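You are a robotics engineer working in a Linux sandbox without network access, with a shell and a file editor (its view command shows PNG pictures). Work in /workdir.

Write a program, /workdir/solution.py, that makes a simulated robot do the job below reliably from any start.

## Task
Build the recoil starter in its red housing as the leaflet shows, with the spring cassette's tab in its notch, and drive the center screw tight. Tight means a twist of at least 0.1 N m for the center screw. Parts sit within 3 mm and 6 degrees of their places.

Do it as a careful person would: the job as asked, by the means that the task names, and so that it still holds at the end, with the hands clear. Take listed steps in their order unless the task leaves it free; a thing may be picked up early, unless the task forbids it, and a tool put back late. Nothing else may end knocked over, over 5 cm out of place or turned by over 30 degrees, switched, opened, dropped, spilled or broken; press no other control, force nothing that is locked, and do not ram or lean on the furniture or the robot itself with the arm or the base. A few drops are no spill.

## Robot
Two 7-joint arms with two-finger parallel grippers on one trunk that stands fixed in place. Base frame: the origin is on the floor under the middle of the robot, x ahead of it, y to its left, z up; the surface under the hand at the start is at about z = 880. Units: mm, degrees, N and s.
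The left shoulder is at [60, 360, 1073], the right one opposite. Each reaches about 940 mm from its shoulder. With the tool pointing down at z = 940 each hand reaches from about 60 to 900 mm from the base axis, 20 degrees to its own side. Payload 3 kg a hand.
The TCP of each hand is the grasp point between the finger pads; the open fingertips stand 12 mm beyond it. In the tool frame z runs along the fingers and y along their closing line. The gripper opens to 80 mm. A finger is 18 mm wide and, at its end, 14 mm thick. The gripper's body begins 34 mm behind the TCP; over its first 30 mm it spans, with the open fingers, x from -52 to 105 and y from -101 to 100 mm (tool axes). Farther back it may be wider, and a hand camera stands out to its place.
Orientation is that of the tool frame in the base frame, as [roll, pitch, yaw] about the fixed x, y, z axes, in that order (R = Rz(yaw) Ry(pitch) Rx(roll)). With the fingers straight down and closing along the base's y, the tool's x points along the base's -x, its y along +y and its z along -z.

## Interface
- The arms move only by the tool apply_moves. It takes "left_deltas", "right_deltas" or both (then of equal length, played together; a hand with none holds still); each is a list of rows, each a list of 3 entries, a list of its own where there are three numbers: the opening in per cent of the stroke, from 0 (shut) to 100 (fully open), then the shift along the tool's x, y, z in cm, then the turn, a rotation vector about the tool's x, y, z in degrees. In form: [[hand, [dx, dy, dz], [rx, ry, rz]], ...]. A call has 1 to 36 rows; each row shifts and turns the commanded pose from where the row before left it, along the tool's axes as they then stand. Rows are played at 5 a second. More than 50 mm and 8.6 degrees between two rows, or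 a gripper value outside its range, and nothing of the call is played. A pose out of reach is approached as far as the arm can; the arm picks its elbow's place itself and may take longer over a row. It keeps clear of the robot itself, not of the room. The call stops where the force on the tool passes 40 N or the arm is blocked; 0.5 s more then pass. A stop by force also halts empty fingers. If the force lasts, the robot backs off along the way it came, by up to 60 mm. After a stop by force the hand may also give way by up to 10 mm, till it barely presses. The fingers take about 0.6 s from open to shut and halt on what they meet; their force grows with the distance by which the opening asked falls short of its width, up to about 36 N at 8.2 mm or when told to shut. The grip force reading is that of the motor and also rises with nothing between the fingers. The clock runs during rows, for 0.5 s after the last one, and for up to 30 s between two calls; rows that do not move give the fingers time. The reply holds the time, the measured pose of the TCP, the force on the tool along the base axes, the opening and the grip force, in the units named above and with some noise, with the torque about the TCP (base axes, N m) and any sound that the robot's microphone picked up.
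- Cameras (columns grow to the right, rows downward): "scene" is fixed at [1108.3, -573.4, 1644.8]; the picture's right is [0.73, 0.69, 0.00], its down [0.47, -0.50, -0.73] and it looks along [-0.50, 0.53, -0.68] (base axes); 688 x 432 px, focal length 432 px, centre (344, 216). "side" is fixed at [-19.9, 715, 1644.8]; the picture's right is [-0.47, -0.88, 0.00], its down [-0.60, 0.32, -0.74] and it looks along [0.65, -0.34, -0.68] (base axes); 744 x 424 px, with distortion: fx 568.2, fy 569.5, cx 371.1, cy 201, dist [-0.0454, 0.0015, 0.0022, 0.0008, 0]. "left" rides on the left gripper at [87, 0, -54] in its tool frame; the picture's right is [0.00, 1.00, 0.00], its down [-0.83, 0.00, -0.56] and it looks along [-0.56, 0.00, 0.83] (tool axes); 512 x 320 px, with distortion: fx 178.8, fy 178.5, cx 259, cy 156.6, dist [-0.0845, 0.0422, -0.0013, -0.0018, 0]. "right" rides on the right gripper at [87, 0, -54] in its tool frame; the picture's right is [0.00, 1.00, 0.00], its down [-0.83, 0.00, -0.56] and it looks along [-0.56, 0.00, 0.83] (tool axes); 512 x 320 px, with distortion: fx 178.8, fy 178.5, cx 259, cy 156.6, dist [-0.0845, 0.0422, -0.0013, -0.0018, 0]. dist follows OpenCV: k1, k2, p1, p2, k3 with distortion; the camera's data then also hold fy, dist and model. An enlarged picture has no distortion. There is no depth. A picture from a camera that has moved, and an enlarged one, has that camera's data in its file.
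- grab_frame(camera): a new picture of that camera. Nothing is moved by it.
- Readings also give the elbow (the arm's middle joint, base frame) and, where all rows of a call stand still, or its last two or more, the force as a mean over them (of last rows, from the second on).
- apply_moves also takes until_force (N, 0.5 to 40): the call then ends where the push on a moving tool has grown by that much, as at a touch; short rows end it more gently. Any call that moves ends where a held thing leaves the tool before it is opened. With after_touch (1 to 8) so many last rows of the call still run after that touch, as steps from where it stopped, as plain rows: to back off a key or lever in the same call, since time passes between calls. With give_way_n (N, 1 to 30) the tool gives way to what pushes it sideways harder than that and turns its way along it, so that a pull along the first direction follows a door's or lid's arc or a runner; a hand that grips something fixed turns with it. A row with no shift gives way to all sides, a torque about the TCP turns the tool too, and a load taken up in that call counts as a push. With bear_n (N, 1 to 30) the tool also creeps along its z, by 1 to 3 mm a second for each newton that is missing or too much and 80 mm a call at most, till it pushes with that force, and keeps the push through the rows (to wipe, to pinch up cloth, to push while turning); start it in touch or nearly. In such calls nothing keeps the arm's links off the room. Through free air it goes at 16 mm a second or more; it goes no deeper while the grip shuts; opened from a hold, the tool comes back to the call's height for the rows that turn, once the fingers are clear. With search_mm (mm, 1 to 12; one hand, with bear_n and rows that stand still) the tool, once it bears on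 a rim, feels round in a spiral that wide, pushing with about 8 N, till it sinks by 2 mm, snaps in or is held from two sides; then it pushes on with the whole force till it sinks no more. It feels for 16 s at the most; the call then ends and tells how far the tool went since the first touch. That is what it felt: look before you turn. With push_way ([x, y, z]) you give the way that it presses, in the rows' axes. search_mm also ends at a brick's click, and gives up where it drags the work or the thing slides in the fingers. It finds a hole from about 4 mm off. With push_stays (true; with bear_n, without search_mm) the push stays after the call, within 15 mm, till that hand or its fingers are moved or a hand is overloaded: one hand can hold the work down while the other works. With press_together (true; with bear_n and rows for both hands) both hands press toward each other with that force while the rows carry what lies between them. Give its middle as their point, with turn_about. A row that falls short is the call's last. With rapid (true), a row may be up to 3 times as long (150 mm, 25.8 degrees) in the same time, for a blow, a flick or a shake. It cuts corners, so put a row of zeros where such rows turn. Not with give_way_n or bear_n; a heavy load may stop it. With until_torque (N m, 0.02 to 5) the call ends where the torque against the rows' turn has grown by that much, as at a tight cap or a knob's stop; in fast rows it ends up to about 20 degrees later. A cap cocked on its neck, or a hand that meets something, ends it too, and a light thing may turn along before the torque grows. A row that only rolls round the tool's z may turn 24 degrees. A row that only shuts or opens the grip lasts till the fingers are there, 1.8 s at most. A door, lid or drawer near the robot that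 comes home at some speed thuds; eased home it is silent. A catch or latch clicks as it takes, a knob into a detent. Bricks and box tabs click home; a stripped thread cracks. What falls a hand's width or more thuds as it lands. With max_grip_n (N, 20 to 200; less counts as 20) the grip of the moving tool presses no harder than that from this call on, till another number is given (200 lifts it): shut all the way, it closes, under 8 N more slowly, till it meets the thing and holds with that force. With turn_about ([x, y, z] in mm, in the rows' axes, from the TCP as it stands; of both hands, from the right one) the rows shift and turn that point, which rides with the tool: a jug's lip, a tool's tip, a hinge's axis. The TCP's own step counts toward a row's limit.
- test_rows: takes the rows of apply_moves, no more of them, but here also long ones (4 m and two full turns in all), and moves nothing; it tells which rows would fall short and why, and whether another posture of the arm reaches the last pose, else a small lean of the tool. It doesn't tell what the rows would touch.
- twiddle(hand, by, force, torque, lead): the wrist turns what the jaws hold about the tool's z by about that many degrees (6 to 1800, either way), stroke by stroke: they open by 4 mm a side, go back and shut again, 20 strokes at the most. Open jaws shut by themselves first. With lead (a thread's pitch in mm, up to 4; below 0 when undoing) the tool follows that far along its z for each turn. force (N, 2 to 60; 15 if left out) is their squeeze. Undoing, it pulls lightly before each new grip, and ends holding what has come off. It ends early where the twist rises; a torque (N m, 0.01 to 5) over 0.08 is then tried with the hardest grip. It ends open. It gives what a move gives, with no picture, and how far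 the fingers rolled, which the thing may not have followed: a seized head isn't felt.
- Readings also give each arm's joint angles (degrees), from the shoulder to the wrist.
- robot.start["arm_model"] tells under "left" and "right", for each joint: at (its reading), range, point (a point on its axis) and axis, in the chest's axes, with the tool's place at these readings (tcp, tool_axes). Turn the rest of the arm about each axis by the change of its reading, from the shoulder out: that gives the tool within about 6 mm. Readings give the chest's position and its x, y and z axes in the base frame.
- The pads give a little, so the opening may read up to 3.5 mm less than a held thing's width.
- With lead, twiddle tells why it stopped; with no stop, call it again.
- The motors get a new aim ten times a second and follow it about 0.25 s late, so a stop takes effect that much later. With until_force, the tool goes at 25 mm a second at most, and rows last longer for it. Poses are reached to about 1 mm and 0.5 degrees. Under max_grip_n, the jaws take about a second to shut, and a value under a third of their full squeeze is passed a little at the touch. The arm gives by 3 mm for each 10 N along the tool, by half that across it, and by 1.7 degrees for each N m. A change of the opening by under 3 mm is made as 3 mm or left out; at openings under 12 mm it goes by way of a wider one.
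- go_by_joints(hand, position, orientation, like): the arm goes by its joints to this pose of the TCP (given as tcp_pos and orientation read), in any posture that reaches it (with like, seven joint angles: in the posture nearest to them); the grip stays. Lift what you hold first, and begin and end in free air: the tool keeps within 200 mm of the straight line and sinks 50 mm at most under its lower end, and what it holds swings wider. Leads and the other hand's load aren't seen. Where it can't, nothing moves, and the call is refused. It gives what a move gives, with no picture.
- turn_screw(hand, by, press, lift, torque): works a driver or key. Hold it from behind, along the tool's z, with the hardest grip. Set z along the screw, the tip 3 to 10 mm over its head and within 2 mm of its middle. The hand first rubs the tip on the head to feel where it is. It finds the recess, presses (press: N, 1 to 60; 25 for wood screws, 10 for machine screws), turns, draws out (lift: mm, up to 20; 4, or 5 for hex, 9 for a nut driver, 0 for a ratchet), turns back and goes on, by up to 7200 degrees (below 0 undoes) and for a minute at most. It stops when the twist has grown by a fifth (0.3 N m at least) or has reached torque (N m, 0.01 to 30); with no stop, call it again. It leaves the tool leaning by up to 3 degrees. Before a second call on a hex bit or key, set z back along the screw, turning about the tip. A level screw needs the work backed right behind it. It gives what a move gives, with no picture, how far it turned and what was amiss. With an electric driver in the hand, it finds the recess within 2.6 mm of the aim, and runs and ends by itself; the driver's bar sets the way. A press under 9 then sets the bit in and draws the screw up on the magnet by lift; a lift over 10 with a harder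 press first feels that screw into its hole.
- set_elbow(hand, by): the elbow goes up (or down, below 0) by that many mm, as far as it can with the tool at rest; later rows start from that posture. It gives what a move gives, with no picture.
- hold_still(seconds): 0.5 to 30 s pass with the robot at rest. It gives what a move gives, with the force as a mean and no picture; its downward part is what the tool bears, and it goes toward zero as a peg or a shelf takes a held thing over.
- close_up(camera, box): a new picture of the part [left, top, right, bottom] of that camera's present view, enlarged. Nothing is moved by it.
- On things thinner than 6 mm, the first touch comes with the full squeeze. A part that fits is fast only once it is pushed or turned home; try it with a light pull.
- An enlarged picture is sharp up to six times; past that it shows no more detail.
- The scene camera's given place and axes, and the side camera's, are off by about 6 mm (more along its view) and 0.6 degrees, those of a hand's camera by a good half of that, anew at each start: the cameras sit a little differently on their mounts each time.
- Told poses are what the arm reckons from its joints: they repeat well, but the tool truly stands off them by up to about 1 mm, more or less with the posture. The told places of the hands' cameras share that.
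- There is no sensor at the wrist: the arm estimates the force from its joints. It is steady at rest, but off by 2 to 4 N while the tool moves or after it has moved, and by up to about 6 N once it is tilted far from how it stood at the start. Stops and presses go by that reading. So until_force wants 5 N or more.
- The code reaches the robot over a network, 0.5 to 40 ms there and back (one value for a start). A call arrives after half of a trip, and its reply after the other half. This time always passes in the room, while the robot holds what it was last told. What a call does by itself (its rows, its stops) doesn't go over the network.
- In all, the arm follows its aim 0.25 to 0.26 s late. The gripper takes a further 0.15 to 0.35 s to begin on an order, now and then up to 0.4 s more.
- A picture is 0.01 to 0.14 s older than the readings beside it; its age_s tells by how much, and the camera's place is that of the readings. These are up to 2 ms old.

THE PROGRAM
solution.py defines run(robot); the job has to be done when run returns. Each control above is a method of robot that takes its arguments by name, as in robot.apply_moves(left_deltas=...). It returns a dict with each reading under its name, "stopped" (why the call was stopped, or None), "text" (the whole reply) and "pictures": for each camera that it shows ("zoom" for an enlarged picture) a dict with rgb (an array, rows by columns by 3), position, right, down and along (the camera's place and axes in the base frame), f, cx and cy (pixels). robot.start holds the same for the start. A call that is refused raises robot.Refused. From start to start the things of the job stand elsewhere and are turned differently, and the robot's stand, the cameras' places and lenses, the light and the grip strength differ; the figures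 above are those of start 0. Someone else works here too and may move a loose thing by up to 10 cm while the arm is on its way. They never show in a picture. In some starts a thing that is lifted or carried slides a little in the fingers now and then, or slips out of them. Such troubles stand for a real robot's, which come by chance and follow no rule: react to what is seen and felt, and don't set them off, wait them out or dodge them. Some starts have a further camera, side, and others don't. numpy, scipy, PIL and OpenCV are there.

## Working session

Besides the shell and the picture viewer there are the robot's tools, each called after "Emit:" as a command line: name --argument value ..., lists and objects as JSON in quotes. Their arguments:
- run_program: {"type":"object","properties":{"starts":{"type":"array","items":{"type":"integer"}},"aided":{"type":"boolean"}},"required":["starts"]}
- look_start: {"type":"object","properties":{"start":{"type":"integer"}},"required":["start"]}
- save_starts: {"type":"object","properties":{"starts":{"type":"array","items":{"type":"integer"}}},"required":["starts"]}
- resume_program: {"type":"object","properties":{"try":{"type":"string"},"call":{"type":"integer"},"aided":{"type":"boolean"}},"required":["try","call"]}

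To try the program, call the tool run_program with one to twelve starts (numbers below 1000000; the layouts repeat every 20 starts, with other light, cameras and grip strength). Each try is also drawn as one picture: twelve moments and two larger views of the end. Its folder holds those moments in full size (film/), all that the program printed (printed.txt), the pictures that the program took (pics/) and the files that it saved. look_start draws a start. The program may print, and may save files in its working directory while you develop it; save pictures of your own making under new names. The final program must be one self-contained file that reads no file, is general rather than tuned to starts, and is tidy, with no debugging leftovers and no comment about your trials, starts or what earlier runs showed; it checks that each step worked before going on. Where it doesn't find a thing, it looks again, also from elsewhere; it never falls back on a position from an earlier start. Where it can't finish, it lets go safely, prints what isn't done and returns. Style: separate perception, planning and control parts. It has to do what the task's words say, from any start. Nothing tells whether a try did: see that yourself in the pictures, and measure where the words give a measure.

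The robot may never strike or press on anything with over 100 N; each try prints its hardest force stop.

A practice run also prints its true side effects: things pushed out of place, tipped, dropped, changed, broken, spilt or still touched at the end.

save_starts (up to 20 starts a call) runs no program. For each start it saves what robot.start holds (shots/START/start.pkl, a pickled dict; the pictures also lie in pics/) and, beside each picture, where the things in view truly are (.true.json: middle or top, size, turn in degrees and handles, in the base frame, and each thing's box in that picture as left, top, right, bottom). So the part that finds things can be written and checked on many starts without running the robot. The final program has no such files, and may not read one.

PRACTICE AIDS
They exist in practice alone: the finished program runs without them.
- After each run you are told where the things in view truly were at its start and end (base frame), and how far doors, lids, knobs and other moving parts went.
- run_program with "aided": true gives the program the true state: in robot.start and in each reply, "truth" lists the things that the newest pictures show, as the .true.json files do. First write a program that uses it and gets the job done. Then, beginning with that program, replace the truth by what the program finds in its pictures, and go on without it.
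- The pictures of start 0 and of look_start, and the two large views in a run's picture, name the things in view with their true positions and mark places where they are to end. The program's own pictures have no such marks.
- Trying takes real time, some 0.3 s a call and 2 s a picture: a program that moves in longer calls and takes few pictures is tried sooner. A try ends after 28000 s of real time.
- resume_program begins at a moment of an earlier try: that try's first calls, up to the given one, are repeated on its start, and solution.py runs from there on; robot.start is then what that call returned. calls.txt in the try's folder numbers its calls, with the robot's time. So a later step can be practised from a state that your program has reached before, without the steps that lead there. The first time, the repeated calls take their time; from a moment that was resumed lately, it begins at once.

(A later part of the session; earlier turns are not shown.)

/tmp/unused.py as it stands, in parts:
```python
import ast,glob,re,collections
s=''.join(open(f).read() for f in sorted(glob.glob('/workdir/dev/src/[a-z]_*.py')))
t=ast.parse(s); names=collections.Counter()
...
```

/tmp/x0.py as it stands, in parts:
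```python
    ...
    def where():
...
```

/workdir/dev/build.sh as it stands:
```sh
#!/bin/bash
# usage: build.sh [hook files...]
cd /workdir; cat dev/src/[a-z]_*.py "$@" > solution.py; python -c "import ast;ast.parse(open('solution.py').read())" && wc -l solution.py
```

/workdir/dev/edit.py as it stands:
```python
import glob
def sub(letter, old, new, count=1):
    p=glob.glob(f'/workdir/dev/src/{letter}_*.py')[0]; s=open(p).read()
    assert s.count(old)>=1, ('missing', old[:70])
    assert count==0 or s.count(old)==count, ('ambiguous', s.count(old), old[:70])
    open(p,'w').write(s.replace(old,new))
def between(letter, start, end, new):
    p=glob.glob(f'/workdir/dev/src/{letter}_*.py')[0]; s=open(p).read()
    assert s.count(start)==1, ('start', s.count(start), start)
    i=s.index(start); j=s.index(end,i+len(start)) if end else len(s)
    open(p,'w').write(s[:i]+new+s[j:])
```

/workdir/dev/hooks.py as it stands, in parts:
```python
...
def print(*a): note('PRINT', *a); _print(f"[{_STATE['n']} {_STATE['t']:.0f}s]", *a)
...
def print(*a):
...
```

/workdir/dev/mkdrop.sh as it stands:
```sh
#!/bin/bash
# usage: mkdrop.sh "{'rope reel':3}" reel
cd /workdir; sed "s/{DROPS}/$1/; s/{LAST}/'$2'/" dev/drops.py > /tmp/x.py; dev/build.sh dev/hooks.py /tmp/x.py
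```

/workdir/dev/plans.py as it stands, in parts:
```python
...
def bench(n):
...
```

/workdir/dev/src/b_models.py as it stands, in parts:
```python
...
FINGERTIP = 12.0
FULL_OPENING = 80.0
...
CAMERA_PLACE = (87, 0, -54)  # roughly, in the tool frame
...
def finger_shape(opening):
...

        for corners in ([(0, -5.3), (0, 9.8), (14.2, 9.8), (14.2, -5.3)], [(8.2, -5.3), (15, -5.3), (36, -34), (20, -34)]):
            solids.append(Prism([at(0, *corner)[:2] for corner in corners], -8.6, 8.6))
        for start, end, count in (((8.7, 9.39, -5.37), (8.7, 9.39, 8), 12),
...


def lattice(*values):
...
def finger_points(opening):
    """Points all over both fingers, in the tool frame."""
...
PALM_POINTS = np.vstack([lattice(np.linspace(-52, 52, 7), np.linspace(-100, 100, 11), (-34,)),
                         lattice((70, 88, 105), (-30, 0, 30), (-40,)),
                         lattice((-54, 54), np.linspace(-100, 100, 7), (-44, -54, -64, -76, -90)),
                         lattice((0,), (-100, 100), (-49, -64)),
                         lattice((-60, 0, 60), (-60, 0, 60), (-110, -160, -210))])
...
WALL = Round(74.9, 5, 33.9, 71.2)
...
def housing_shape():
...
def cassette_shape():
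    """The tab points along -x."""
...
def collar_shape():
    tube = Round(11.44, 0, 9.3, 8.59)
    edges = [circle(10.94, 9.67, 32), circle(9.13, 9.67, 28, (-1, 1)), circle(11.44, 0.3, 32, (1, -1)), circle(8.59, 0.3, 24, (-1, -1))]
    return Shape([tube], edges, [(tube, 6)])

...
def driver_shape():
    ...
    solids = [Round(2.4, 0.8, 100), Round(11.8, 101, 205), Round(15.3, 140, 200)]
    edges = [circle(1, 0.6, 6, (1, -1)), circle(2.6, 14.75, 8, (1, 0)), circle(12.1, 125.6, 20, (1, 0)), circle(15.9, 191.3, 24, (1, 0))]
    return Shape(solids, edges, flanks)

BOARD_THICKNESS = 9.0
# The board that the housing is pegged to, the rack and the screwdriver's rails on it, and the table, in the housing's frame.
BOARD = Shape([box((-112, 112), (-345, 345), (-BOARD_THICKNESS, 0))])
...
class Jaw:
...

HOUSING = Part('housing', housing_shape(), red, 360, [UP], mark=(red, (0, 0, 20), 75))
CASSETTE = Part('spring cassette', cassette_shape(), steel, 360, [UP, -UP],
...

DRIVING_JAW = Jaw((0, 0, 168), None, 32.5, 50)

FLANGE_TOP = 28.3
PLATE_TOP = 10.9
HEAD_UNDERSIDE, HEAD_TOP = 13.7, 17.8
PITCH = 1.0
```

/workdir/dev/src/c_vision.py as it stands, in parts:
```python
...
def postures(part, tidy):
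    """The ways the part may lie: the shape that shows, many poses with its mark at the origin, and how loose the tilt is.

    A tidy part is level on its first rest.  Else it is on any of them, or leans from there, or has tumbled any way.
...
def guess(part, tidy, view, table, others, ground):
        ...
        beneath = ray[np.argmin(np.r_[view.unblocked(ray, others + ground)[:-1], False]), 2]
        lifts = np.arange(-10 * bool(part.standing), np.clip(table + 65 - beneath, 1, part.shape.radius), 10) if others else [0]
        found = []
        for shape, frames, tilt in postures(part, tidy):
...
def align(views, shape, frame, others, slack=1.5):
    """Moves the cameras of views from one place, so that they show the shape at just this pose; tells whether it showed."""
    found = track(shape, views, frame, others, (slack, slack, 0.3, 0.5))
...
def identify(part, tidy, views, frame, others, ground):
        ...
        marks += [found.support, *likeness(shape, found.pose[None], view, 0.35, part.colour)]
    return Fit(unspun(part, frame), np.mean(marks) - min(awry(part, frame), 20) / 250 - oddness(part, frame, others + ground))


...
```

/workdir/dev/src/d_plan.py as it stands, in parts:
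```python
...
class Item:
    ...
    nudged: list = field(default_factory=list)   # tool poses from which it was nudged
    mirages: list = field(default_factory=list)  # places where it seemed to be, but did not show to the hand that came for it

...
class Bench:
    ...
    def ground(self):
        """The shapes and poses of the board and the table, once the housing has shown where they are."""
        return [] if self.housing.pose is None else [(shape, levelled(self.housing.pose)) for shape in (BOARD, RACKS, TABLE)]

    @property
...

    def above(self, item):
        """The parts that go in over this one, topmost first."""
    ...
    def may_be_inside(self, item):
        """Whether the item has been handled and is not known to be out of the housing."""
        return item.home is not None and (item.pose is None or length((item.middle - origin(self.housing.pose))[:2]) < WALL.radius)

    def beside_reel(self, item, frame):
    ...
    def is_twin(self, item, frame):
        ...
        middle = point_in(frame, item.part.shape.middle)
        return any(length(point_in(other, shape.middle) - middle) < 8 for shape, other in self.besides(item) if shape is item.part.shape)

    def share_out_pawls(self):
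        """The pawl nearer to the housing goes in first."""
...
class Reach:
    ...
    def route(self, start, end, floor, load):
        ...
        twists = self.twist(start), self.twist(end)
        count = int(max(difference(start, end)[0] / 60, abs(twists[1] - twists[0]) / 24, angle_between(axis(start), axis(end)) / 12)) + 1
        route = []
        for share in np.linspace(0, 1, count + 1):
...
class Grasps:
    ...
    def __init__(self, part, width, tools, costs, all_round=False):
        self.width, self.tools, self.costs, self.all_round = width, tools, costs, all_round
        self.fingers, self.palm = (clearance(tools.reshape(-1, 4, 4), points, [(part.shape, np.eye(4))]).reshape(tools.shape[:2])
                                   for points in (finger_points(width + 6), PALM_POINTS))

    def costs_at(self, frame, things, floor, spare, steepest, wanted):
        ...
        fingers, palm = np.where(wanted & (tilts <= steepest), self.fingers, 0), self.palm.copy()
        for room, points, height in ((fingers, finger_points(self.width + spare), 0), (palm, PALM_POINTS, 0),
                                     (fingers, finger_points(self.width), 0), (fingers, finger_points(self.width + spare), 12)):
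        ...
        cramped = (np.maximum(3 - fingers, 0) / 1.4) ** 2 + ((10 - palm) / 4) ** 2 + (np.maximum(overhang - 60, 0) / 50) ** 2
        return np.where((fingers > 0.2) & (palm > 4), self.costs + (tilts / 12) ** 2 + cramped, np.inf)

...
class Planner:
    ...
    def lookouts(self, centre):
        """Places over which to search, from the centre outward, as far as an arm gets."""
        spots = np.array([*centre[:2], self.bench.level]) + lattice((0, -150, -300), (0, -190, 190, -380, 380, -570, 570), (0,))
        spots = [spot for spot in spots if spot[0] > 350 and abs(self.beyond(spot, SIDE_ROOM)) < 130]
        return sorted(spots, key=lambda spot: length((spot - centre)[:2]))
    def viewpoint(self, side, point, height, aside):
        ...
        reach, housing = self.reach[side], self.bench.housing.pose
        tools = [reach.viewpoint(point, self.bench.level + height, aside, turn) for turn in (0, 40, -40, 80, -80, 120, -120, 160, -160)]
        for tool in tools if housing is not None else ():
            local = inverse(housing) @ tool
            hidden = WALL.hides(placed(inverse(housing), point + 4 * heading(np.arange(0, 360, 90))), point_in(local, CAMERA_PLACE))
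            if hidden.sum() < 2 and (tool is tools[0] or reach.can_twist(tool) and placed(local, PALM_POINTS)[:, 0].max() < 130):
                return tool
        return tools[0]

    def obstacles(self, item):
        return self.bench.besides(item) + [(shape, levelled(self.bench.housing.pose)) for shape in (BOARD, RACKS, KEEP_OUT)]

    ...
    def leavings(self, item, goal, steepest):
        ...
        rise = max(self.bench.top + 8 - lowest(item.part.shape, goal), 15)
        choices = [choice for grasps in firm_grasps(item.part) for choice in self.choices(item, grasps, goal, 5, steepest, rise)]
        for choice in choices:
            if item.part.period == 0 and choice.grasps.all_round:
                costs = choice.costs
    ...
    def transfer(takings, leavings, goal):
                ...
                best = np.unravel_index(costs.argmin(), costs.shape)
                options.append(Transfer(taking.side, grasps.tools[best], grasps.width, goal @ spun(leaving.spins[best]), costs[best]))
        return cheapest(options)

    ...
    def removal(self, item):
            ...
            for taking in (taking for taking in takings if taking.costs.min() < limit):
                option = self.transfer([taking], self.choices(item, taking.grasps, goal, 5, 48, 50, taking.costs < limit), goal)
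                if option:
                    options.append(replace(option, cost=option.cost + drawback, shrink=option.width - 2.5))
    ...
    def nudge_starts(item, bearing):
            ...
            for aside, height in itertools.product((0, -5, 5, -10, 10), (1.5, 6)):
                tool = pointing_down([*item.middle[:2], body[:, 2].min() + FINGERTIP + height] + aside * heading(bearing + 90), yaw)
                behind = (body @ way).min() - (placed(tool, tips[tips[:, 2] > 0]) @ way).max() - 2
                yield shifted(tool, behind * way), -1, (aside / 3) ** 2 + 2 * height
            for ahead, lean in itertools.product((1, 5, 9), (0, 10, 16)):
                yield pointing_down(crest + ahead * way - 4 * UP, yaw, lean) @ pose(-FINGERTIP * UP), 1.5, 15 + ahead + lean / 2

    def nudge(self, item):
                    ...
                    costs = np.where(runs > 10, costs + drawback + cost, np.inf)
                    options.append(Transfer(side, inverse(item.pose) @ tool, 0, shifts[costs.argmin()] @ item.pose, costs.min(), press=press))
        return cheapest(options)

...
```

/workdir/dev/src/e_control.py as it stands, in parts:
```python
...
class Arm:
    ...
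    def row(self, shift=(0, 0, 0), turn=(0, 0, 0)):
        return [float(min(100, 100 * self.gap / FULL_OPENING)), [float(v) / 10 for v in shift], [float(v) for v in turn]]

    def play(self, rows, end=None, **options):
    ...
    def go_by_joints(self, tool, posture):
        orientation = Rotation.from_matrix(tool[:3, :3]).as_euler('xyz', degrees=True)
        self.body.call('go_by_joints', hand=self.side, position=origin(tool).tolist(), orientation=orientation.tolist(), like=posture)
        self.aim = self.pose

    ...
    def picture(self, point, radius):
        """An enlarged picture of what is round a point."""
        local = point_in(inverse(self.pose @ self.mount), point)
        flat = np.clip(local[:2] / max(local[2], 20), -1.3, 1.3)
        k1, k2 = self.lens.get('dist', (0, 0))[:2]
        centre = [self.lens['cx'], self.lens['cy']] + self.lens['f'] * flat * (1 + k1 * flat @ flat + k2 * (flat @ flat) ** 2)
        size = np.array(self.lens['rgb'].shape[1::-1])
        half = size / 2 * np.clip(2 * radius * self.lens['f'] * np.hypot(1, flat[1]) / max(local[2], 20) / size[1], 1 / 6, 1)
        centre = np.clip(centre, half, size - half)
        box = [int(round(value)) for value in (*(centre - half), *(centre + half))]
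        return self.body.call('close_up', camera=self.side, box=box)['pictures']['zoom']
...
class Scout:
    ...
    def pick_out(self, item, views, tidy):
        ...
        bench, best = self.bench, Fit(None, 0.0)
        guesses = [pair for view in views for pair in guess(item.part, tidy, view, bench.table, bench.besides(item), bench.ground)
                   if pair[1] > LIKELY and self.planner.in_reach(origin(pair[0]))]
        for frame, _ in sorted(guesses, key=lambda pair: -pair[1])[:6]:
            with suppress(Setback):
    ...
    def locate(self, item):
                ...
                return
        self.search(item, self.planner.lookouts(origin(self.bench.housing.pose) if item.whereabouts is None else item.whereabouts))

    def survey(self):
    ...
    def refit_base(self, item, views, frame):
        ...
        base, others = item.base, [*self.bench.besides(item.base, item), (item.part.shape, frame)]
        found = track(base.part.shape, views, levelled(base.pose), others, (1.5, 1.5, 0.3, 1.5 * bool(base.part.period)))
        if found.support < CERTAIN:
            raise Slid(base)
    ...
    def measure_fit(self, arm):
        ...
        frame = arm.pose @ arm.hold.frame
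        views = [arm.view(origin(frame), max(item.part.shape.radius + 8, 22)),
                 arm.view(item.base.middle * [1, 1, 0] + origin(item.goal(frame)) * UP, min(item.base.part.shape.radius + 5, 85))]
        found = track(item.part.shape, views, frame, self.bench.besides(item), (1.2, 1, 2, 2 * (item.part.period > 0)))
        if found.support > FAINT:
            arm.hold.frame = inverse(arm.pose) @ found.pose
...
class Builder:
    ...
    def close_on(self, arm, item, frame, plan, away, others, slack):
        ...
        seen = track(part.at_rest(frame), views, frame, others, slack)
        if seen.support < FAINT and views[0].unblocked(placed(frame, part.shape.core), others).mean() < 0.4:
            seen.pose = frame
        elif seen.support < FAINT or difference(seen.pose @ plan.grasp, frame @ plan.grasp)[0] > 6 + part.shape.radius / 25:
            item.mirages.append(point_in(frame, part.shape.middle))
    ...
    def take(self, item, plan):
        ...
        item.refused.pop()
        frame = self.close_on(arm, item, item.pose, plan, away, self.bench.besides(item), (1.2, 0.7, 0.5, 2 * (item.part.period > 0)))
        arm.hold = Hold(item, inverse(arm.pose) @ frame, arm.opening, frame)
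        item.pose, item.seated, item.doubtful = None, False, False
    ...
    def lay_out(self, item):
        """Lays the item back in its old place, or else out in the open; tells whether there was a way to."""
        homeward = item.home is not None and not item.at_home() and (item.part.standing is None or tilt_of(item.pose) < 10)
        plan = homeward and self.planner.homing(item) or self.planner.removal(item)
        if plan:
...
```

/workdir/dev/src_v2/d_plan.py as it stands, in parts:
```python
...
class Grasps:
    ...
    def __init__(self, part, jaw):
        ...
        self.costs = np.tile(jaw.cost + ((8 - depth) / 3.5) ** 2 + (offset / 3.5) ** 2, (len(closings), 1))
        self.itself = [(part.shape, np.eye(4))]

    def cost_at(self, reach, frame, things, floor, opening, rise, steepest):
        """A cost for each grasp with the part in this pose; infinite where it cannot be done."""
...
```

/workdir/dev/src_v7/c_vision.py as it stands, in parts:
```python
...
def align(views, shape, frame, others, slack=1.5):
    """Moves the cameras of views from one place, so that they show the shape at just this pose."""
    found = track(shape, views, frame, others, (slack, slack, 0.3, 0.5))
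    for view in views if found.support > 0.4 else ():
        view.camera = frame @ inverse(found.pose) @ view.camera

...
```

```bash
cd /workdir; cp -r dev/src dev/src_v8; cat > /tmp/ed.py <<'EOF'
import sys; sys.path.insert(0,'/workdir/dev')
from edit import *
# models
sub('b', '''        for corners in ([(0, -5.3), (0, 9.8), (14.2, 9.8), (14.2, -5.3)], [(8.2, -5.3), (15, -5.3), (36, -34), (20, -34)]):''',
'''        for corners in ([(0, -5.3), (0, 9.8), (14.2, 9.8), (14.2, -5.3)],
                        [(8.2, -5.3), (15, -5.3), (36, -34), (20, -34)]):''')
sub('b', '''circle(9.13, 9.67, 28, (-1, 1)), circle(11.44''', '''circle(9.13, 9.67, 28, (-1, 1)),
             circle(11.44''')
sub('b', '''circle(2.6, 14.75, 8, (1, 0)), circle(12.1''', '''circle(2.6, 14.75, 8, (1, 0)),
             circle(12.1''')
sub('b', '''# The board that the housing is pegged to, the rack and the screwdriver's rails on it, and the table, in the housing's frame.''',
'''# In the housing's frame: the board that it is pegged to, the rack and the screwdriver's rails on that, and the table.''')
between('b', "HOUSING = Part(", "DRIVING_JAW = ", '''HOUSING = Part('housing', housing_shape(), red, period=360, rests=[UP], mark=(red, (0, 0, 20), 75))
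CASSETTE = Part('spring cassette', cassette_shape(), steel, period=360, rests=[UP, -UP], entry=47,
                jaws=[Jaw((0, 0, 8), None, 56), Jaw((0, 0, 1.5), None, 56, cost=4)],
                mark=(bright_steel, (0, 0, 8), 25))
REEL = Part('rope reel', reel_shape(), black, period=180, rests=[UP], entry=37,
            jaws=[Jaw((0, 0, 20.5), None, 57.8)])
COLLAR = Part('friction collar', collar_shape(), ivory, period=0, rests=[UP, X], entry=14,
              jaws=[Jaw((0, 0, 8), None, 22.9), Jaw((10, 0, 4.8), UP, 9.6)],
              mark=(bright_ivory, (0, 0, 4.7), 12))
PAWL = Part('pawl', pawl_shape(with_pin=True), yellow, period=360, rests=[UP, Y, -Y, -UP], entry=8,
            jaws=[Jaw((10.2, -2.1, 7), heading(-10), 30, lean=30), Jaw((14, 0, 4.5), UP, 9.1),
                  Jaw((0, 0, -4.5), None, 7), Jaw((14, 0, 8), Y, 8.6, cost=8)],
            standing=pawl_shape(with_pin=False), mark=(deep_yellow, (9, 0, 4), 10))
PLATE = Part('friction plate', plate_shape(), yellow, period=0, rests=[UP, -UP], entry=4,
             jaws=[Jaw((0, 0, 9), None, 25.8), Jaw((0, 0, 1), None, 53.8, cost=4)],
             mark=(deep_yellow, (0, 0, 5), 27))
SCREW = Part('center screw', screw_shape(with_shank=True), silver, period=0, rests=[UP, X + 0.17 * UP, -UP], entry=8,
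             jaws=[Jaw((0, 0, 16), None, 10.8), Jaw((0, 0, 4), None, 6)],
             standing=screw_shape(with_shank=False), mark=(cool_grey, (0, 0, 15), 6))
DRIVER = Part('screwdriver', driver_shape(), handle_colours, period=0, rests=[X + 0.05 * UP],
              jaws=[Jaw((0, 0, 168), None, 32.5)],
              mark=(green, (0, 0, 113), 12))

''')
sub('b', "DRIVING_JAW = Jaw((0, 0, 168), None, 32.5, 50)\n\nFLANGE_TOP = 28.3\nPLATE_TOP = 10.9\nHEAD_UNDERSIDE, HEAD_TOP = 13.7, 17.8\n",
 "DRIVING_JAW = Jaw((0, 0, 168), None, 32.5, lean=50)\n\nFLANGE_TOP = 28.3  # of the seated reel, over the board\nPLATE_TOP = 10.9\nHEAD_UNDERSIDE, HEAD_TOP = 13.7, 17.8  # from the screw's tip\n")
# vision
sub('c', '''    """The ways the part may lie: the shape that shows, many poses with its mark at the origin, and how loose the tilt is.
''', '''    """The ways the part may lie: the shape that shows, poses with its mark at the origin, and how loose the tilt is.
''')
sub('c', '''        lifts = np.arange(-10 * bool(part.standing), np.clip(table + 65 - beneath, 1, part.shape.radius), 10) if others else [0]
''', '''        headroom = np.clip(table + 65 - beneath, 1, part.shape.radius)
        lifts = np.arange(-10 * bool(part.standing), headroom, 10) if others else [0]
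''')
sub('c', '''so that they show the shape at just this pose; tells whether it showed."""''', '''so that they show the shape at just this pose.

    Tells whether the shape showed.
    """''')
sub('c', '''    return Fit(unspun(part, frame), np.mean(marks) - min(awry(part, frame), 20) / 250 - oddness(part, frame, others + ground))
''', '''    drawback = min(awry(part, frame), 20) / 250 + oddness(part, frame, others + ground)
    return Fit(unspun(part, frame), np.mean(marks) - drawback)
''')
# plan
sub('d', "# places where it seemed to be, but did not show to the hand that came for it", "# places where it seemed to be, but was not when the hand came")
sub('d', '''        return [] if self.housing.pose is None else [(shape, levelled(self.housing.pose)) for shape in (BOARD, RACKS, TABLE)]
''', '''        return [] if self.housing.pose is None else self.fixtures(BOARD, RACKS, TABLE)
''')
sub('d', '''    def above(self, item):''', '''    def fixtures(self, *shapes):
        """These shapes that go with the board, each with its pose."""
        return [(shape, levelled(self.housing.pose)) for shape in shapes]

    def above(self, item):''')
sub('d', '''self.bench.besides(item) + [(shape, levelled(self.bench.housing.pose)) for shape in (BOARD, RACKS, KEEP_OUT)]''', '''self.bench.besides(item) + self.bench.fixtures(BOARD, RACKS, KEEP_OUT)''')
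sub('d', '''        return item.home is not None and (item.pose is None or length((item.middle - origin(self.housing.pose))[:2]) < WALL.radius)
''', '''        if item.home is None:
            return False
        return item.pose is None or length((item.middle - origin(self.housing.pose))[:2]) < WALL.radius
''')
sub('d', '''        return any(length(point_in(other, shape.middle) - middle) < 8 for shape, other in self.besides(item) if shape is item.part.shape)
''', '''        return any(length(point_in(other, shape.middle) - middle) < 8
                   for shape, other in self.besides(item) if shape is item.part.shape)
''')
sub('d', '''        count = int(max(difference(start, end)[0] / 60, abs(twists[1] - twists[0]) / 24, angle_between(axis(start), axis(end)) / 12)) + 1
''', '''        count = 1 + int(max(difference(start, end)[0] / 60, abs(twists[1] - twists[0]) / 24,
                            angle_between(axis(start), axis(end)) / 12))
''')
sub('d', '''        self.fingers, self.palm = (clearance(tools.reshape(-1, 4, 4), points, [(part.shape, np.eye(4))]).reshape(tools.shape[:2])
''', '''        itself = [(part.shape, np.eye(4))]
        self.fingers, self.palm = (clearance(tools.reshape(-1, 4, 4), points, itself).reshape(tools.shape[:2])
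''')
between('d', '''        for room, points, height in (''', '''        return np.where((fingers > 0.2)''', '''        shut, opened = finger_points(self.width), finger_points(self.width + spare)
        for room, points, height in ((fingers, opened, 0), (palm, PALM_POINTS, 0),
                                     (fingers, shut, 0), (fingers, opened, 12)):
            can = (fingers > 0.2) & (palm > 4)
            raised = shifted(tools[can], height * way_out(tools[can]))
            room[can] = np.minimum(room[can], clearance(raised, points, things, floor))
        overhang = (tools[..., 0, :3] @ PALM_POINTS.T).max(-1)
        cramped = ((np.maximum(3 - fingers, 0) / 1.4) ** 2 + ((10 - palm) / 4) ** 2
                   + (np.maximum(overhang - 60, 0) / 50) ** 2)
''')
sub('d', '''        spots = np.array([*centre[:2], self.bench.level]) + lattice((0, -150, -300), (0, -190, 190, -380, 380, -570, 570), (0,))
''', '''        offsets = lattice((0, -150, -300), (0, -190, 190, -380, 380, -570, 570), (0,))
        spots = offsets + [*centre[:2], self.bench.level]
''')
between('d', '''        tools = [reach.viewpoint(point, self.bench.level + height''', '''        return tools[0]''', '''        tools = [reach.viewpoint(point, self.bench.level + height, aside, turn)
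                 for turn in (0, 40, -40, 80, -80, 120, -120, 160, -160)]
        around = point + 4 * heading(np.arange(0, 360, 90))
        for tool in tools if housing is not None else ():
            local = inverse(housing) @ tool
            hidden = WALL.hides(placed(inverse(housing), around), point_in(local, CAMERA_PLACE))
            handy = tool is tools[0] or reach.can_twist(tool) and placed(local, PALM_POINTS)[:, 0].max() < 130
            if hidden.sum() < 2 and handy:
                return tool
''')
sub('d', '''        choices = [choice for grasps in firm_grasps(item.part) for choice in self.choices(item, grasps, goal, 5, steepest, rise)]
''', '''        choices = [choice for grasps in firm_grasps(item.part)
                   for choice in self.choices(item, grasps, goal, 5, steepest, rise)]
''')
sub('d', '''                options.append(Transfer(taking.side, grasps.tools[best], grasps.width, goal @ spun(leaving.spins[best]), costs[best]))
''', '''                end = goal @ spun(leaving.spins[best])
                options.append(Transfer(taking.side, grasps.tools[best], grasps.width, end, costs[best]))
''')
sub('d', '''                option = self.transfer([taking], self.choices(item, taking.grasps, goal, 5, 48, 50, taking.costs < limit), goal)
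''', '''                leavings = self.choices(item, taking.grasps, goal, 5, 48, 50, taking.costs < limit)
                option = self.transfer([taking], leavings, goal)
''')
sub('d', '''                tool = pointing_down([*item.middle[:2], body[:, 2].min() + FINGERTIP + height] + aside * heading(bearing + 90), yaw)
''', '''                place = [*item.middle[:2], body[:, 2].min() + FINGERTIP + height] + aside * heading(bearing + 90)
                tool = pointing_down(place, yaw)
''')
sub('d', '''                yield pointing_down(crest + ahead * way - 4 * UP, yaw, lean) @ pose(-FINGERTIP * UP), 1.5, 15 + ahead + lean / 2
''', '''                tool = pointing_down(crest + ahead * way - 4 * UP, yaw, lean) @ pose(-FINGERTIP * UP)
                yield tool, 1.5, 15 + ahead + lean / 2
''')
sub('d', '''                    options.append(Transfer(side, inverse(item.pose) @ tool, 0, shifts[costs.argmin()] @ item.pose, costs.min(), press=press))
''', '''                    goal = shifts[costs.argmin()] @ item.pose
                    options.append(Transfer(side, inverse(item.pose) @ tool, 0, goal, costs.min(), press=press))
''')
# control
sub('e', '''        return [float(min(100, 100 * self.gap / FULL_OPENING)), [float(v) / 10 for v in shift], [float(v) for v in turn]]
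''', '''        per_cent = min(100, 100 * self.gap / FULL_OPENING)
        return [float(per_cent), [float(value) / 10 for value in shift], [float(value) for value in turn]]
''')
sub('e', '''position=origin(tool).tolist(), orientation=orientation.tolist(), like=posture)''', '''position=origin(tool).tolist(),
                       orientation=orientation.tolist(), like=posture)''')
between('e', '''        local = point_in(inverse(self.pose @ self.mount), point)
        flat''', '''        centre = np.clip(centre, half''', '''        local = point_in(inverse(self.pose @ self.mount), point)
        focal, depth = self.lens['f'], max(local[2], 20)
        flat = np.clip(local[:2] / depth, -1.3, 1.3)
        k1, k2 = self.lens.get('dist', (0, 0))[:2]
        centre = [self.lens['cx'], self.lens['cy']] + focal * flat * (1 + k1 * flat @ flat + k2 * (flat @ flat) ** 2)
        size = np.array(self.lens['rgb'].shape[1::-1])
        half = size / 2 * np.clip(2 * radius * focal * np.hypot(1, flat[1]) / depth / size[1], 1 / 6, 1)
''')
sub('e', '''        guesses = [pair for view in views for pair in guess(item.part, tidy, view, bench.table, bench.besides(item), bench.ground)
''', '''        guesses = [pair for view in views
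                   for pair in guess(item.part, tidy, view, bench.table, bench.besides(item), bench.ground)
''')
sub('e', '''        self.search(item, self.planner.lookouts(origin(self.bench.housing.pose) if item.whereabouts is None else item.whereabouts))
''', '''        centre = origin(self.bench.housing.pose) if item.whereabouts is None else item.whereabouts
        self.search(item, self.planner.lookouts(centre))
''')
sub('e', '''        found = track(base.part.shape, views, levelled(base.pose), others, (1.5, 1.5, 0.3, 1.5 * bool(base.part.period)))
''', '''        slack = 1.5, 1.5, 0.3, 1.5 * bool(base.part.period)
        found = track(base.part.shape, views, levelled(base.pose), others, slack)
''')
between('e', '''        views = [arm.view(origin(frame), max(item.part.shape.radius + 8, 22)),''', '''        if found.support > FAINT:''', '''        seat = np.r_[item.base.middle[:2], origin(item.goal(frame))[2]]
        views = [arm.view(origin(frame), max(item.part.shape.radius + 8, 22)),
                 arm.view(seat, min(item.base.part.shape.radius + 5, 85))]
        slack = 1.2, 1, 2, 2 * bool(item.part.period)
        found = track(item.part.shape, views, frame, self.bench.besides(item), slack)
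''')
sub('e', '''        if seen.support < FAINT and views[0].unblocked(''', '''        strayed = difference(seen.pose @ plan.grasp, frame @ plan.grasp)[0] > 6 + part.shape.radius / 25
        if seen.support < FAINT and views[0].unblocked(''')
sub('e', '''        elif seen.support < FAINT or difference(seen.pose @ plan.grasp, frame @ plan.grasp)[0] > 6 + part.shape.radius / 25:''', '''        elif seen.support < FAINT or strayed:''')
sub('e', '''        frame = self.close_on(arm, item, item.pose, plan, away, self.bench.besides(item), (1.2, 0.7, 0.5, 2 * (item.part.period > 0)))
''', '''        slack = 1.2, 0.7, 0.5, 2 * bool(item.part.period)
        frame = self.close_on(arm, item, item.pose, plan, away, self.bench.besides(item), slack)
''')
sub('e', '''        homeward = item.home is not None and not item.at_home() and (item.part.standing is None or tilt_of(item.pose) < 10)
''', '''        fits_its_rack = item.part.standing is None or tilt_of(item.pose) < 10
        homeward = item.home is not None and not item.at_home() and fits_its_rack
''')
EOF
python /tmp/ed.py; for f in dev/src/*.py; do awk -v f=$(basename $f | cut -c1) 'length($0)>120{print f":"NR":"$0}' $f; done; python /tmp/unused.py | head -2; dev/build.sh dev/hooks.py; OMP_NUM_THREADS=1 python -c "import solution; print('ok')"
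```

```text
unused: ['_']
red ['yellowness', 'lightness']
2490 solution.py
ok
```

```bash
cd /workdir; grep -n "^DROP" runs/051_start118/solution.py; dev/mkdrop.sh "{'spring cassette':1,'rope reel':1,'friction collar':1,'pawl':2,'friction plate':1,'center screw':2,'screwdriver':1}" back
```

```text
2431:DROP = {'spring cassette':1,'rope reel':1,'friction collar':1,'pawl':2,'friction plate':1,'center screw':2,'screwdriver':1}
2536 solution.py
```

Emit:
run_program --starts '[124,125,126,127,128,129]' --aided true

```text
start 124: the program ran to its end; ended at 2863 s after 1765 calls; force stops 0; side effects: none; picture: runs/054_start124/film.png
truly, at the start (base frame, mm): spring cassette middle [785.0, 268.0, 894.0], turned -35.0 degrees; rope reel middle [768.0, 162.0, 902.0], turned -70.0 degrees; starter pawl middle [772.0, -172.0, 902.0], turned -90.0 degrees; starter pawl middle [772.0, -220.0, 902.0], turned -90.0 degrees; friction collar middle [838.0, -210.0, 894.0], turned -90.0 degrees; friction plate middle [840.0, -300.0, 894.0], turned -90.0 degrees; starter housing middle [777.0, -1.0, 915.0], turned -90.0 degrees; cross screwdriver middle [694.0, -248.0, 904.0], turned -90.0 degrees; starter job board middle [768.0, -20.0, 903.0], turned -90.0 degrees; tire inflator pressure dial middle [922.0, 5.0, 940.0], turned to 0.0 degrees (shut 0.0, open 120.0)
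truly, at the end (base frame, mm): spring cassette middle [765.0, -20.0, 899.0], turned -89.0 degrees; rope reel middle [770.0, -20.0, 917.0], turned 89.0 degrees; starter pawl middle [767.0, -2.0, 927.0], turned 92.0 degrees; starter pawl middle [772.0, -40.0, 927.0], turned -91.0 degrees; friction collar middle [769.0, -20.0, 932.0], turned 152.0 degrees; friction plate middle [769.0, -20.0, 943.0], turned -91.0 degrees; cross screwdriver middle [699.0, -248.0, 902.0], turned -87.0 degrees; starter leaflet middle [703.0, 628.0, 1013.0], turned -78.0 degrees; maple block middle [770.0, -590.0, 915.0], turned 100.0 degrees; starter job board middle [769.0, -20.0, 903.0], turned -90.0 degrees; starter housing middle [778.0, -1.0, 915.0], turned -90.0 degrees
truly, parts that move: tire inflator pressure dial turns from 0 (shut) to 120 (open) degrees: 0 at the start, 0 to 0 on the way, 0 at the end; measuring drawer slides from 0 (shut) to 352 (open) mm: 0 at the start, 0 to 0 on the way, 0 at the end; spanners drawer slides from 0 (shut) to 352 (open) mm: 0 at the start, 0 to 0 on the way, 0 at the end; tire inflator start button slides from 0 (shut) to 4 (open) mm: -0 at the start, -0 to -0 on the way, -0 at the end; locks drawer slides from 0 (shut) to 352 (open) mm: 0 at the start, 0 to 0 on the way, 0 at the end; bronze bushing slides from 0 (shut) to 17 (open) mm: 0 at the start, 0 to 0 on the way, 0 at the end
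[125 202s] Trying again: the spring cassette is no longer where it was.
[1090 1762s] Trying again: the center screw is nowhere to be seen.
[1271 2026s] Trying again: the fingers did not get a hold on the center screw.
[1764 2859s] built

start 125: the program ran to its end; ended at 2095 s after 1351 calls; force stops 2, the hardest at 50 N; side effects: none; picture: runs/054_start125/film.png
truly, at the start (base frame, mm): spring cassette middle [785.0, 268.0, 894.0], turned -35.0 degrees; rope reel middle [768.0, 162.0, 902.0], turned -70.0 degrees; starter pawl middle [772.0, -172.0, 902.0], turned -90.0 degrees; starter pawl middle [772.0, -220.0, 902.0], turned -90.0 degrees; friction collar middle [838.0, -210.0, 894.0], turned -90.0 degrees; friction plate middle [840.0, -300.0, 894.0], turned -90.0 degrees; starter housing middle [777.0, -1.0, 915.0], turned -90.0 degrees; starter job board middle [768.0, -20.0, 903.0], turned -90.0 degrees; cross screwdriver middle [694.0, -248.0, 904.0], turned -90.0 degrees; tire inflator pressure dial middle [922.0, 5.0, 940.0], turned to 0.0 degrees (shut 0.0, open 120.0); tire inflator start button middle [929.0, -50.0, 928.0], slid to -0.0 (shut 0.0, open 4.0)
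truly, at the end (base frame, mm): spring cassette middle [764.0, -20.0, 899.0], turned -90.0 degrees; rope reel middle [768.0, -20.0, 917.0], turned -92.0 degrees; starter pawl middle [767.0, -1.0, 927.0], turned 89.0 degrees; friction collar middle [768.0, -20.0, 932.0], turned -129.0 degrees; friction plate middle [768.0, -21.0, 943.0], turned -92.0 degrees; starter leaflet middle [622.0, 631.0, 1013.0], turned -78.0 degrees; maple block middle [770.0, -590.0, 915.0], turned 100.0 degrees; starter job board middle [768.0, -20.0, 903.0], turned -90.0 degrees; starter housing middle [777.0, -1.0, 915.0], turned -90.0 degrees
truly, parts that move: tire inflator pressure dial turns from 0 (shut) to 120 (open) degrees: 0 at the start, 0 to 0 on the way, 0 at the end; tire inflator start button slides from 0 (shut) to 4 (open) mm: -0 at the start, -0 to -0 on the way, -0 at the end; measuring drawer slides from 0 (shut) to 352 (open) mm: 0 at the start, 0 to 0 on the way, 0 at the end; spanners drawer slides from 0 (shut) to 352 (open) mm: 0 at the start, 0 to 0 on the way, 0 at the end; locks drawer slides from 0 (shut) to 352 (open) mm: 0 at the start, 0 to 0 on the way, 0 at the end; bronze bushing slides from 0 (shut) to 17 (open) mm: 0 at the start, 0 to 0 on the way, 0 at the end
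[86 126s] Trying again: the spring cassette slipped out of the fingers.
[485 722s] Trying again: the pawl is no longer where it was.
[554 820s] Trying again: the pawl slipped out of the fingers.
[1106 1768s] Trying again: the screwdriver slipped out of the fingers.
[1110 1776s] Trying again: the right hand was stopped on its way.
[1158 1836s] Trying again: the screwdriver is nowhere to be seen.
[1206 1900s] Trying again: the screwdriver is nowhere to be seen.
[1254 1964s] Trying again: the screwdriver is nowhere to be seen.
[1302 2028s] Trying again: the screwdriver is nowhere to be seen.
[1350 2093s] STOPPED too much went wrong, and now the screwdriver is nowhere to be seen

start 126: the program ran to its end; ended at 1949 s after 939 calls; force stops 8, the hardest at 50 N; side effects: wj starter leaflet on the floor; picture: runs/054_start126/film.png
truly, at the start (base frame, mm): spring cassette middle [785.0, 268.0, 894.0], turned -35.0 degrees; rope reel middle [768.0, 162.0, 902.0], turned -70.0 degrees; starter pawl middle [772.0, -172.0, 902.0], turned -90.0 degrees; starter pawl middle [772.0, -220.0, 902.0], turned -90.0 degrees; friction collar middle [838.0, -210.0, 894.0], turned -90.0 degrees; friction plate middle [840.0, -300.0, 894.0], turned -90.0 degrees; center screw middle [768.0, -270.0, 902.0], turned -90.0 degrees; cross screwdriver middle [694.0, -248.0, 904.0], turned -90.0 degrees; starter housing middle [777.0, -1.0, 915.0], turned -90.0 degrees; starter job board middle [768.0, -20.0, 903.0], turned -90.0 degrees
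truly, at the end (base frame, mm): spring cassette middle [769.0, 373.0, 899.0], turned -89.0 degrees; rope reel middle [769.0, 398.0, 941.0], turned 76.0 degrees; starter pawl middle [781.0, 219.0, 902.0], turned -95.0 degrees; starter pawl middle [782.0, 171.0, 902.0], turned -96.0 degrees; friction collar middle [849.0, 181.0, 894.0], turned -89.0 degrees; friction plate middle [852.0, 91.0, 894.0], turned -89.0 degrees; center screw middle [779.0, 122.0, 902.0], turned -89.0 degrees; cross screwdriver middle [705.0, 141.0, 904.0], turned -89.0 degrees; starter job board middle [773.0, 373.0, 903.0], turned -89.0 degrees; starter housing middle [782.0, 393.0, 915.0], turned -89.0 degrees; maple block middle [770.0, -590.0, 915.0], turned 100.0 degrees
truly, parts that move: measuring drawer slides from 0 (shut) to 352 (open) mm: 0 at the start, 0 to 0 on the way, 0 at the end; spanners drawer slides from 0 (shut) to 352 (open) mm: 0 at the start, 0 to 0 on the way, 0 at the end; tire inflator pressure dial turns from 0 (shut) to 120 (open) degrees: 0 at the start, 0 to 0 on the way, 0 at the end; tire inflator start button slides from 0 (shut) to 4 (open) mm: -0 at the start, -0 to -0 on the way, -0 at the end; locks drawer slides from 0 (shut) to 352 (open) mm: 0 at the start, 0 to 0 on the way, 0 at the end
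[238 348s] Trying again: the rope reel is nowhere to be seen.
[444 799s] Trying again: the spring cassette is nowhere to be seen.
[491 912s] Trying again: the left hand was stopped on its way.
[532 1000s] Trying again: the left hand met something.
[554 1042s] Trying again: the left hand met something.
[727 1476s] Trying again: the spring cassette is nowhere to be seen.
[778 1600s] Trying again: the left hand met something.
[799 1648s] Trying again: the left hand met something.
[820 1687s] Trying again: the left hand met something.
[841 1726s] Trying again: the left hand met something.
[863 1768s] Trying again: the left hand met something.
[884 1810s] Trying again: the left hand met something.
[938 1928s] STOPPED too much went wrong, and now the spring cassette cannot be taken as it lies

start 127: the program ran to its end; ended at 2191 s after 1299 calls; force stops 0; side effects: none; picture: runs/054_start127/film.png
truly, at the start (base frame, mm): spring cassette middle [785.0, 268.0, 894.0], turned -35.0 degrees; rope reel middle [768.0, 162.0, 902.0], turned -70.0 degrees; starter pawl middle [772.0, -172.0, 902.0], turned -90.0 degrees; starter pawl middle [772.0, -220.0, 902.0], turned -90.0 degrees; friction collar middle [838.0, -210.0, 894.0], turned -90.0 degrees; friction plate middle [840.0, -300.0, 894.0], turned -90.0 degrees; cross screwdriver middle [694.0, -248.0, 904.0], turned -90.0 degrees; starter housing middle [777.0, -1.0, 915.0], turned -90.0 degrees; starter job board middle [768.0, -20.0, 903.0], turned -90.0 degrees; tire inflator pressure dial middle [922.0, 5.0, 940.0], turned to 0.0 degrees (shut 0.0, open 120.0)
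truly, at the end (base frame, mm): spring cassette middle [763.0, -21.0, 899.0], turned -91.0 degrees; rope reel middle [768.0, -20.0, 917.0], turned 88.0 degrees; starter pawl middle [766.0, -2.0, 927.0], turned 90.0 degrees; starter pawl middle [770.0, -39.0, 927.0], turned -91.0 degrees; friction collar middle [768.0, -20.0, 932.0], turned 20.0 degrees; friction plate middle [768.0, -20.0, 943.0], turned -68.0 degrees; cross screwdriver middle [692.0, -242.0, 904.0], turned -90.0 degrees; starter leaflet middle [713.0, 595.0, 1013.0], turned -70.0 degrees; maple block middle [770.0, -590.0, 915.0], turned 100.0 degrees; starter job board middle [768.0, -20.0, 903.0], turned -90.0 degrees; starter housing middle [777.0, -1.0, 915.0], turned -90.0 degrees
truly, parts that move: tire inflator pressure dial turns from 0 (shut) to 120 (open) degrees: 0 at the start, 0 to 0 on the way, 0 at the end; measuring drawer slides from 0 (shut) to 352 (open) mm: 0 at the start, 0 to 0 on the way, 0 at the end; spanners drawer slides from 0 (shut) to 352 (open) mm: 0 at the start, 0 to 0 on the way, 0 at the end; tire inflator start button slides from 0 (shut) to 4 (open) mm: -0 at the start, -0 to -0 on the way, -0 at the end; locks drawer slides from 0 (shut) to 352 (open) mm: 0 at the start, 0 to 0 on the way, 0 at the end
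[238 336s] Trying again: the friction collar is no longer where it was.
[301 416s] Trying again: the friction collar has fallen in beside the reel.
[415 660s] Trying again: the friction collar slipped out of the fingers.
[1298 2187s] built

start 128: the program ran to its end; ended at 2271 s after 1379 calls; force stops 0; side effects: none; picture: runs/054_start128/film.png
truly, at the start (base frame, mm): spring cassette middle [785.0, 268.0, 894.0], turned -35.0 degrees; rope reel middle [768.0, 162.0, 902.0], turned -70.0 degrees; starter pawl middle [772.0, -172.0, 902.0], turned -90.0 degrees; starter pawl middle [772.0, -220.0, 902.0], turned -90.0 degrees; friction collar middle [838.0, -210.0, 894.0], turned -90.0 degrees; friction plate middle [840.0, -300.0, 894.0], turned -90.0 degrees; cross screwdriver middle [694.0, -248.0, 904.0], turned -90.0 degrees
truly, at the end (base frame, mm): spring cassette middle [765.0, -20.0, 899.0], turned -90.0 degrees; rope reel middle [769.0, -20.0, 917.0], turned -90.0 degrees; starter pawl middle [767.0, -1.0, 927.0], turned 90.0 degrees; starter pawl middle [771.0, -39.0, 927.0], turned -90.0 degrees; friction collar middle [769.0, -20.0, 932.0], turned 81.0 degrees; friction plate middle [769.0, -20.0, 943.0], turned -92.0 degrees; cross screwdriver middle [694.0, -248.0, 897.0], turned -93.0 degrees; starter leaflet middle [646.0, 645.0, 1013.0], turned -71.0 degrees; maple block middle [770.0, -590.0, 915.0], turned 100.0 degrees; starter job board middle [769.0, -20.0, 903.0], turned -90.0 degrees; starter housing middle [778.0, -1.0, 915.0], turned -90.0 degrees
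truly, parts that move: measuring drawer slides from 0 (shut) to 352 (open) mm: 0 at the start, 0 to 0 on the way, 0 at the end; spanners drawer slides from 0 (shut) to 352 (open) mm: 0 at the start, 0 to 0 on the way, 0 at the end; tire inflator pressure dial turns from 0 (shut) to 120 (open) degrees: 0 at the start, 0 to 0 on the way, 0 at the end; tire inflator start button slides from 0 (shut) to 4 (open) mm: -0 at the start, -0 to -0 on the way, -0 at the end; locks drawer slides from 0 (shut) to 352 (open) mm: 0 at the start, 0 to 0 on the way, 0 at the end
[350 497s] Trying again: the friction collar does not sit in its place.
[1378 2267s] built

start 129: the program ran to its end; ended at 4867 s after 2230 calls; force stops 0; side effects: none; picture: runs/054_start129/film.png
truly, at the start (base frame, mm): spring cassette middle [785.0, 268.0, 894.0], turned -35.0 degrees; rope reel middle [768.0, 162.0, 902.0], turned -70.0 degrees; starter pawl middle [772.0, -172.0, 902.0], turned -90.0 degrees; starter pawl middle [772.0, -220.0, 902.0], turned -90.0 degrees; friction collar middle [838.0, -210.0, 894.0], turned -90.0 degrees; friction plate middle [840.0, -300.0, 894.0], turned -90.0 degrees; center screw middle [768.0, -270.0, 902.0], turned -90.0 degrees; cross screwdriver middle [694.0, -248.0, 904.0], turned -90.0 degrees; starter housing middle [777.0, -1.0, 915.0], turned -90.0 degrees; starter job board middle [768.0, -20.0, 903.0], turned -90.0 degrees; tire inflator pressure dial middle [922.0, 5.0, 940.0], turned to 0.0 degrees (shut 0.0, open 120.0); starter leaflet middle [636.0, 615.0, 1013.0], turned -55.0 degrees; tire inflator start button middle [929.0, -50.0, 928.0], slid to -0.0 (shut 0.0, open 4.0)
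truly, at the end (base frame, mm): spring cassette middle [762.0, -13.0, 899.0], turned -89.0 degrees; rope reel middle [767.0, 170.0, 902.0], turned -70.0 degrees; starter pawl middle [750.0, -69.0, 899.0], turned 73.0 degrees; starter pawl middle [771.0, -212.0, 902.0], turned -89.0 degrees; friction collar middle [836.0, -203.0, 894.0], turned -101.0 degrees; friction plate middle [839.0, -292.0, 894.0], turned -90.0 degrees; center screw middle [767.0, -263.0, 902.0], turned -90.0 degrees; cross screwdriver middle [693.0, -241.0, 904.0], turned -90.0 degrees; starter leaflet middle [636.0, 615.0, 1013.0], turned -55.0 degrees; maple block middle [770.0, -590.0, 915.0], turned 100.0 degrees; starter job board middle [767.0, -12.0, 903.0], turned -90.0 degrees; starter housing middle [775.0, 7.0, 915.0], turned -90.0 degrees
truly, parts that move: tire inflator pressure dial turns from 0 (shut) to 120 (open) degrees: 0 at the start, 0 to 0 on the way, 0 at the end; tire inflator start button slides from 0 (shut) to 4 (open) mm: -0 at the start, -0 to -0 on the way, -0 at the end; locks drawer slides from 0 (shut) to 352 (open) mm: 0 at the start, 0 to 0 on the way, 0 at the end; spanners drawer slides from 0 (shut) to 352 (open) mm: 0 at the start, 0 to 0 on the way, 0 at the end; measuring drawer slides from 0 (shut) to 352 (open) mm: 0 at the start, 0 to 0 on the way, 0 at the end
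[318 744s] Trying again: the spring cassette is no longer where it was.
[509 1253s] Trying again: the spring cassette is nowhere to be seen.
[696 1759s] Trying again: the spring cassette is no longer where it was.
[874 2229s] Trying again: the spring cassette is nowhere to be seen.
[1049 2686s] Trying again: the spring cassette is nowhere to be seen.
[1351 3364s] Trying again: the spring cassette does not go in.
[1403 3447s] Trying again: the right hand met something.
[1728 3905s] Trying again: the pawl is no longer where it was.
[1858 4130s] Trying again: the pawl has fallen in beside the reel.
[2004 4403s] Trying again: the pawl is nowhere to be seen.
[2082 4563s] Trying again: the pawl is nowhere to be seen.
[2158 4726s] Trying again: the pawl is nowhere to be seen.
[2229 4865s] STOPPED too much went wrong, and now the pawl is nowhere to be seen
```

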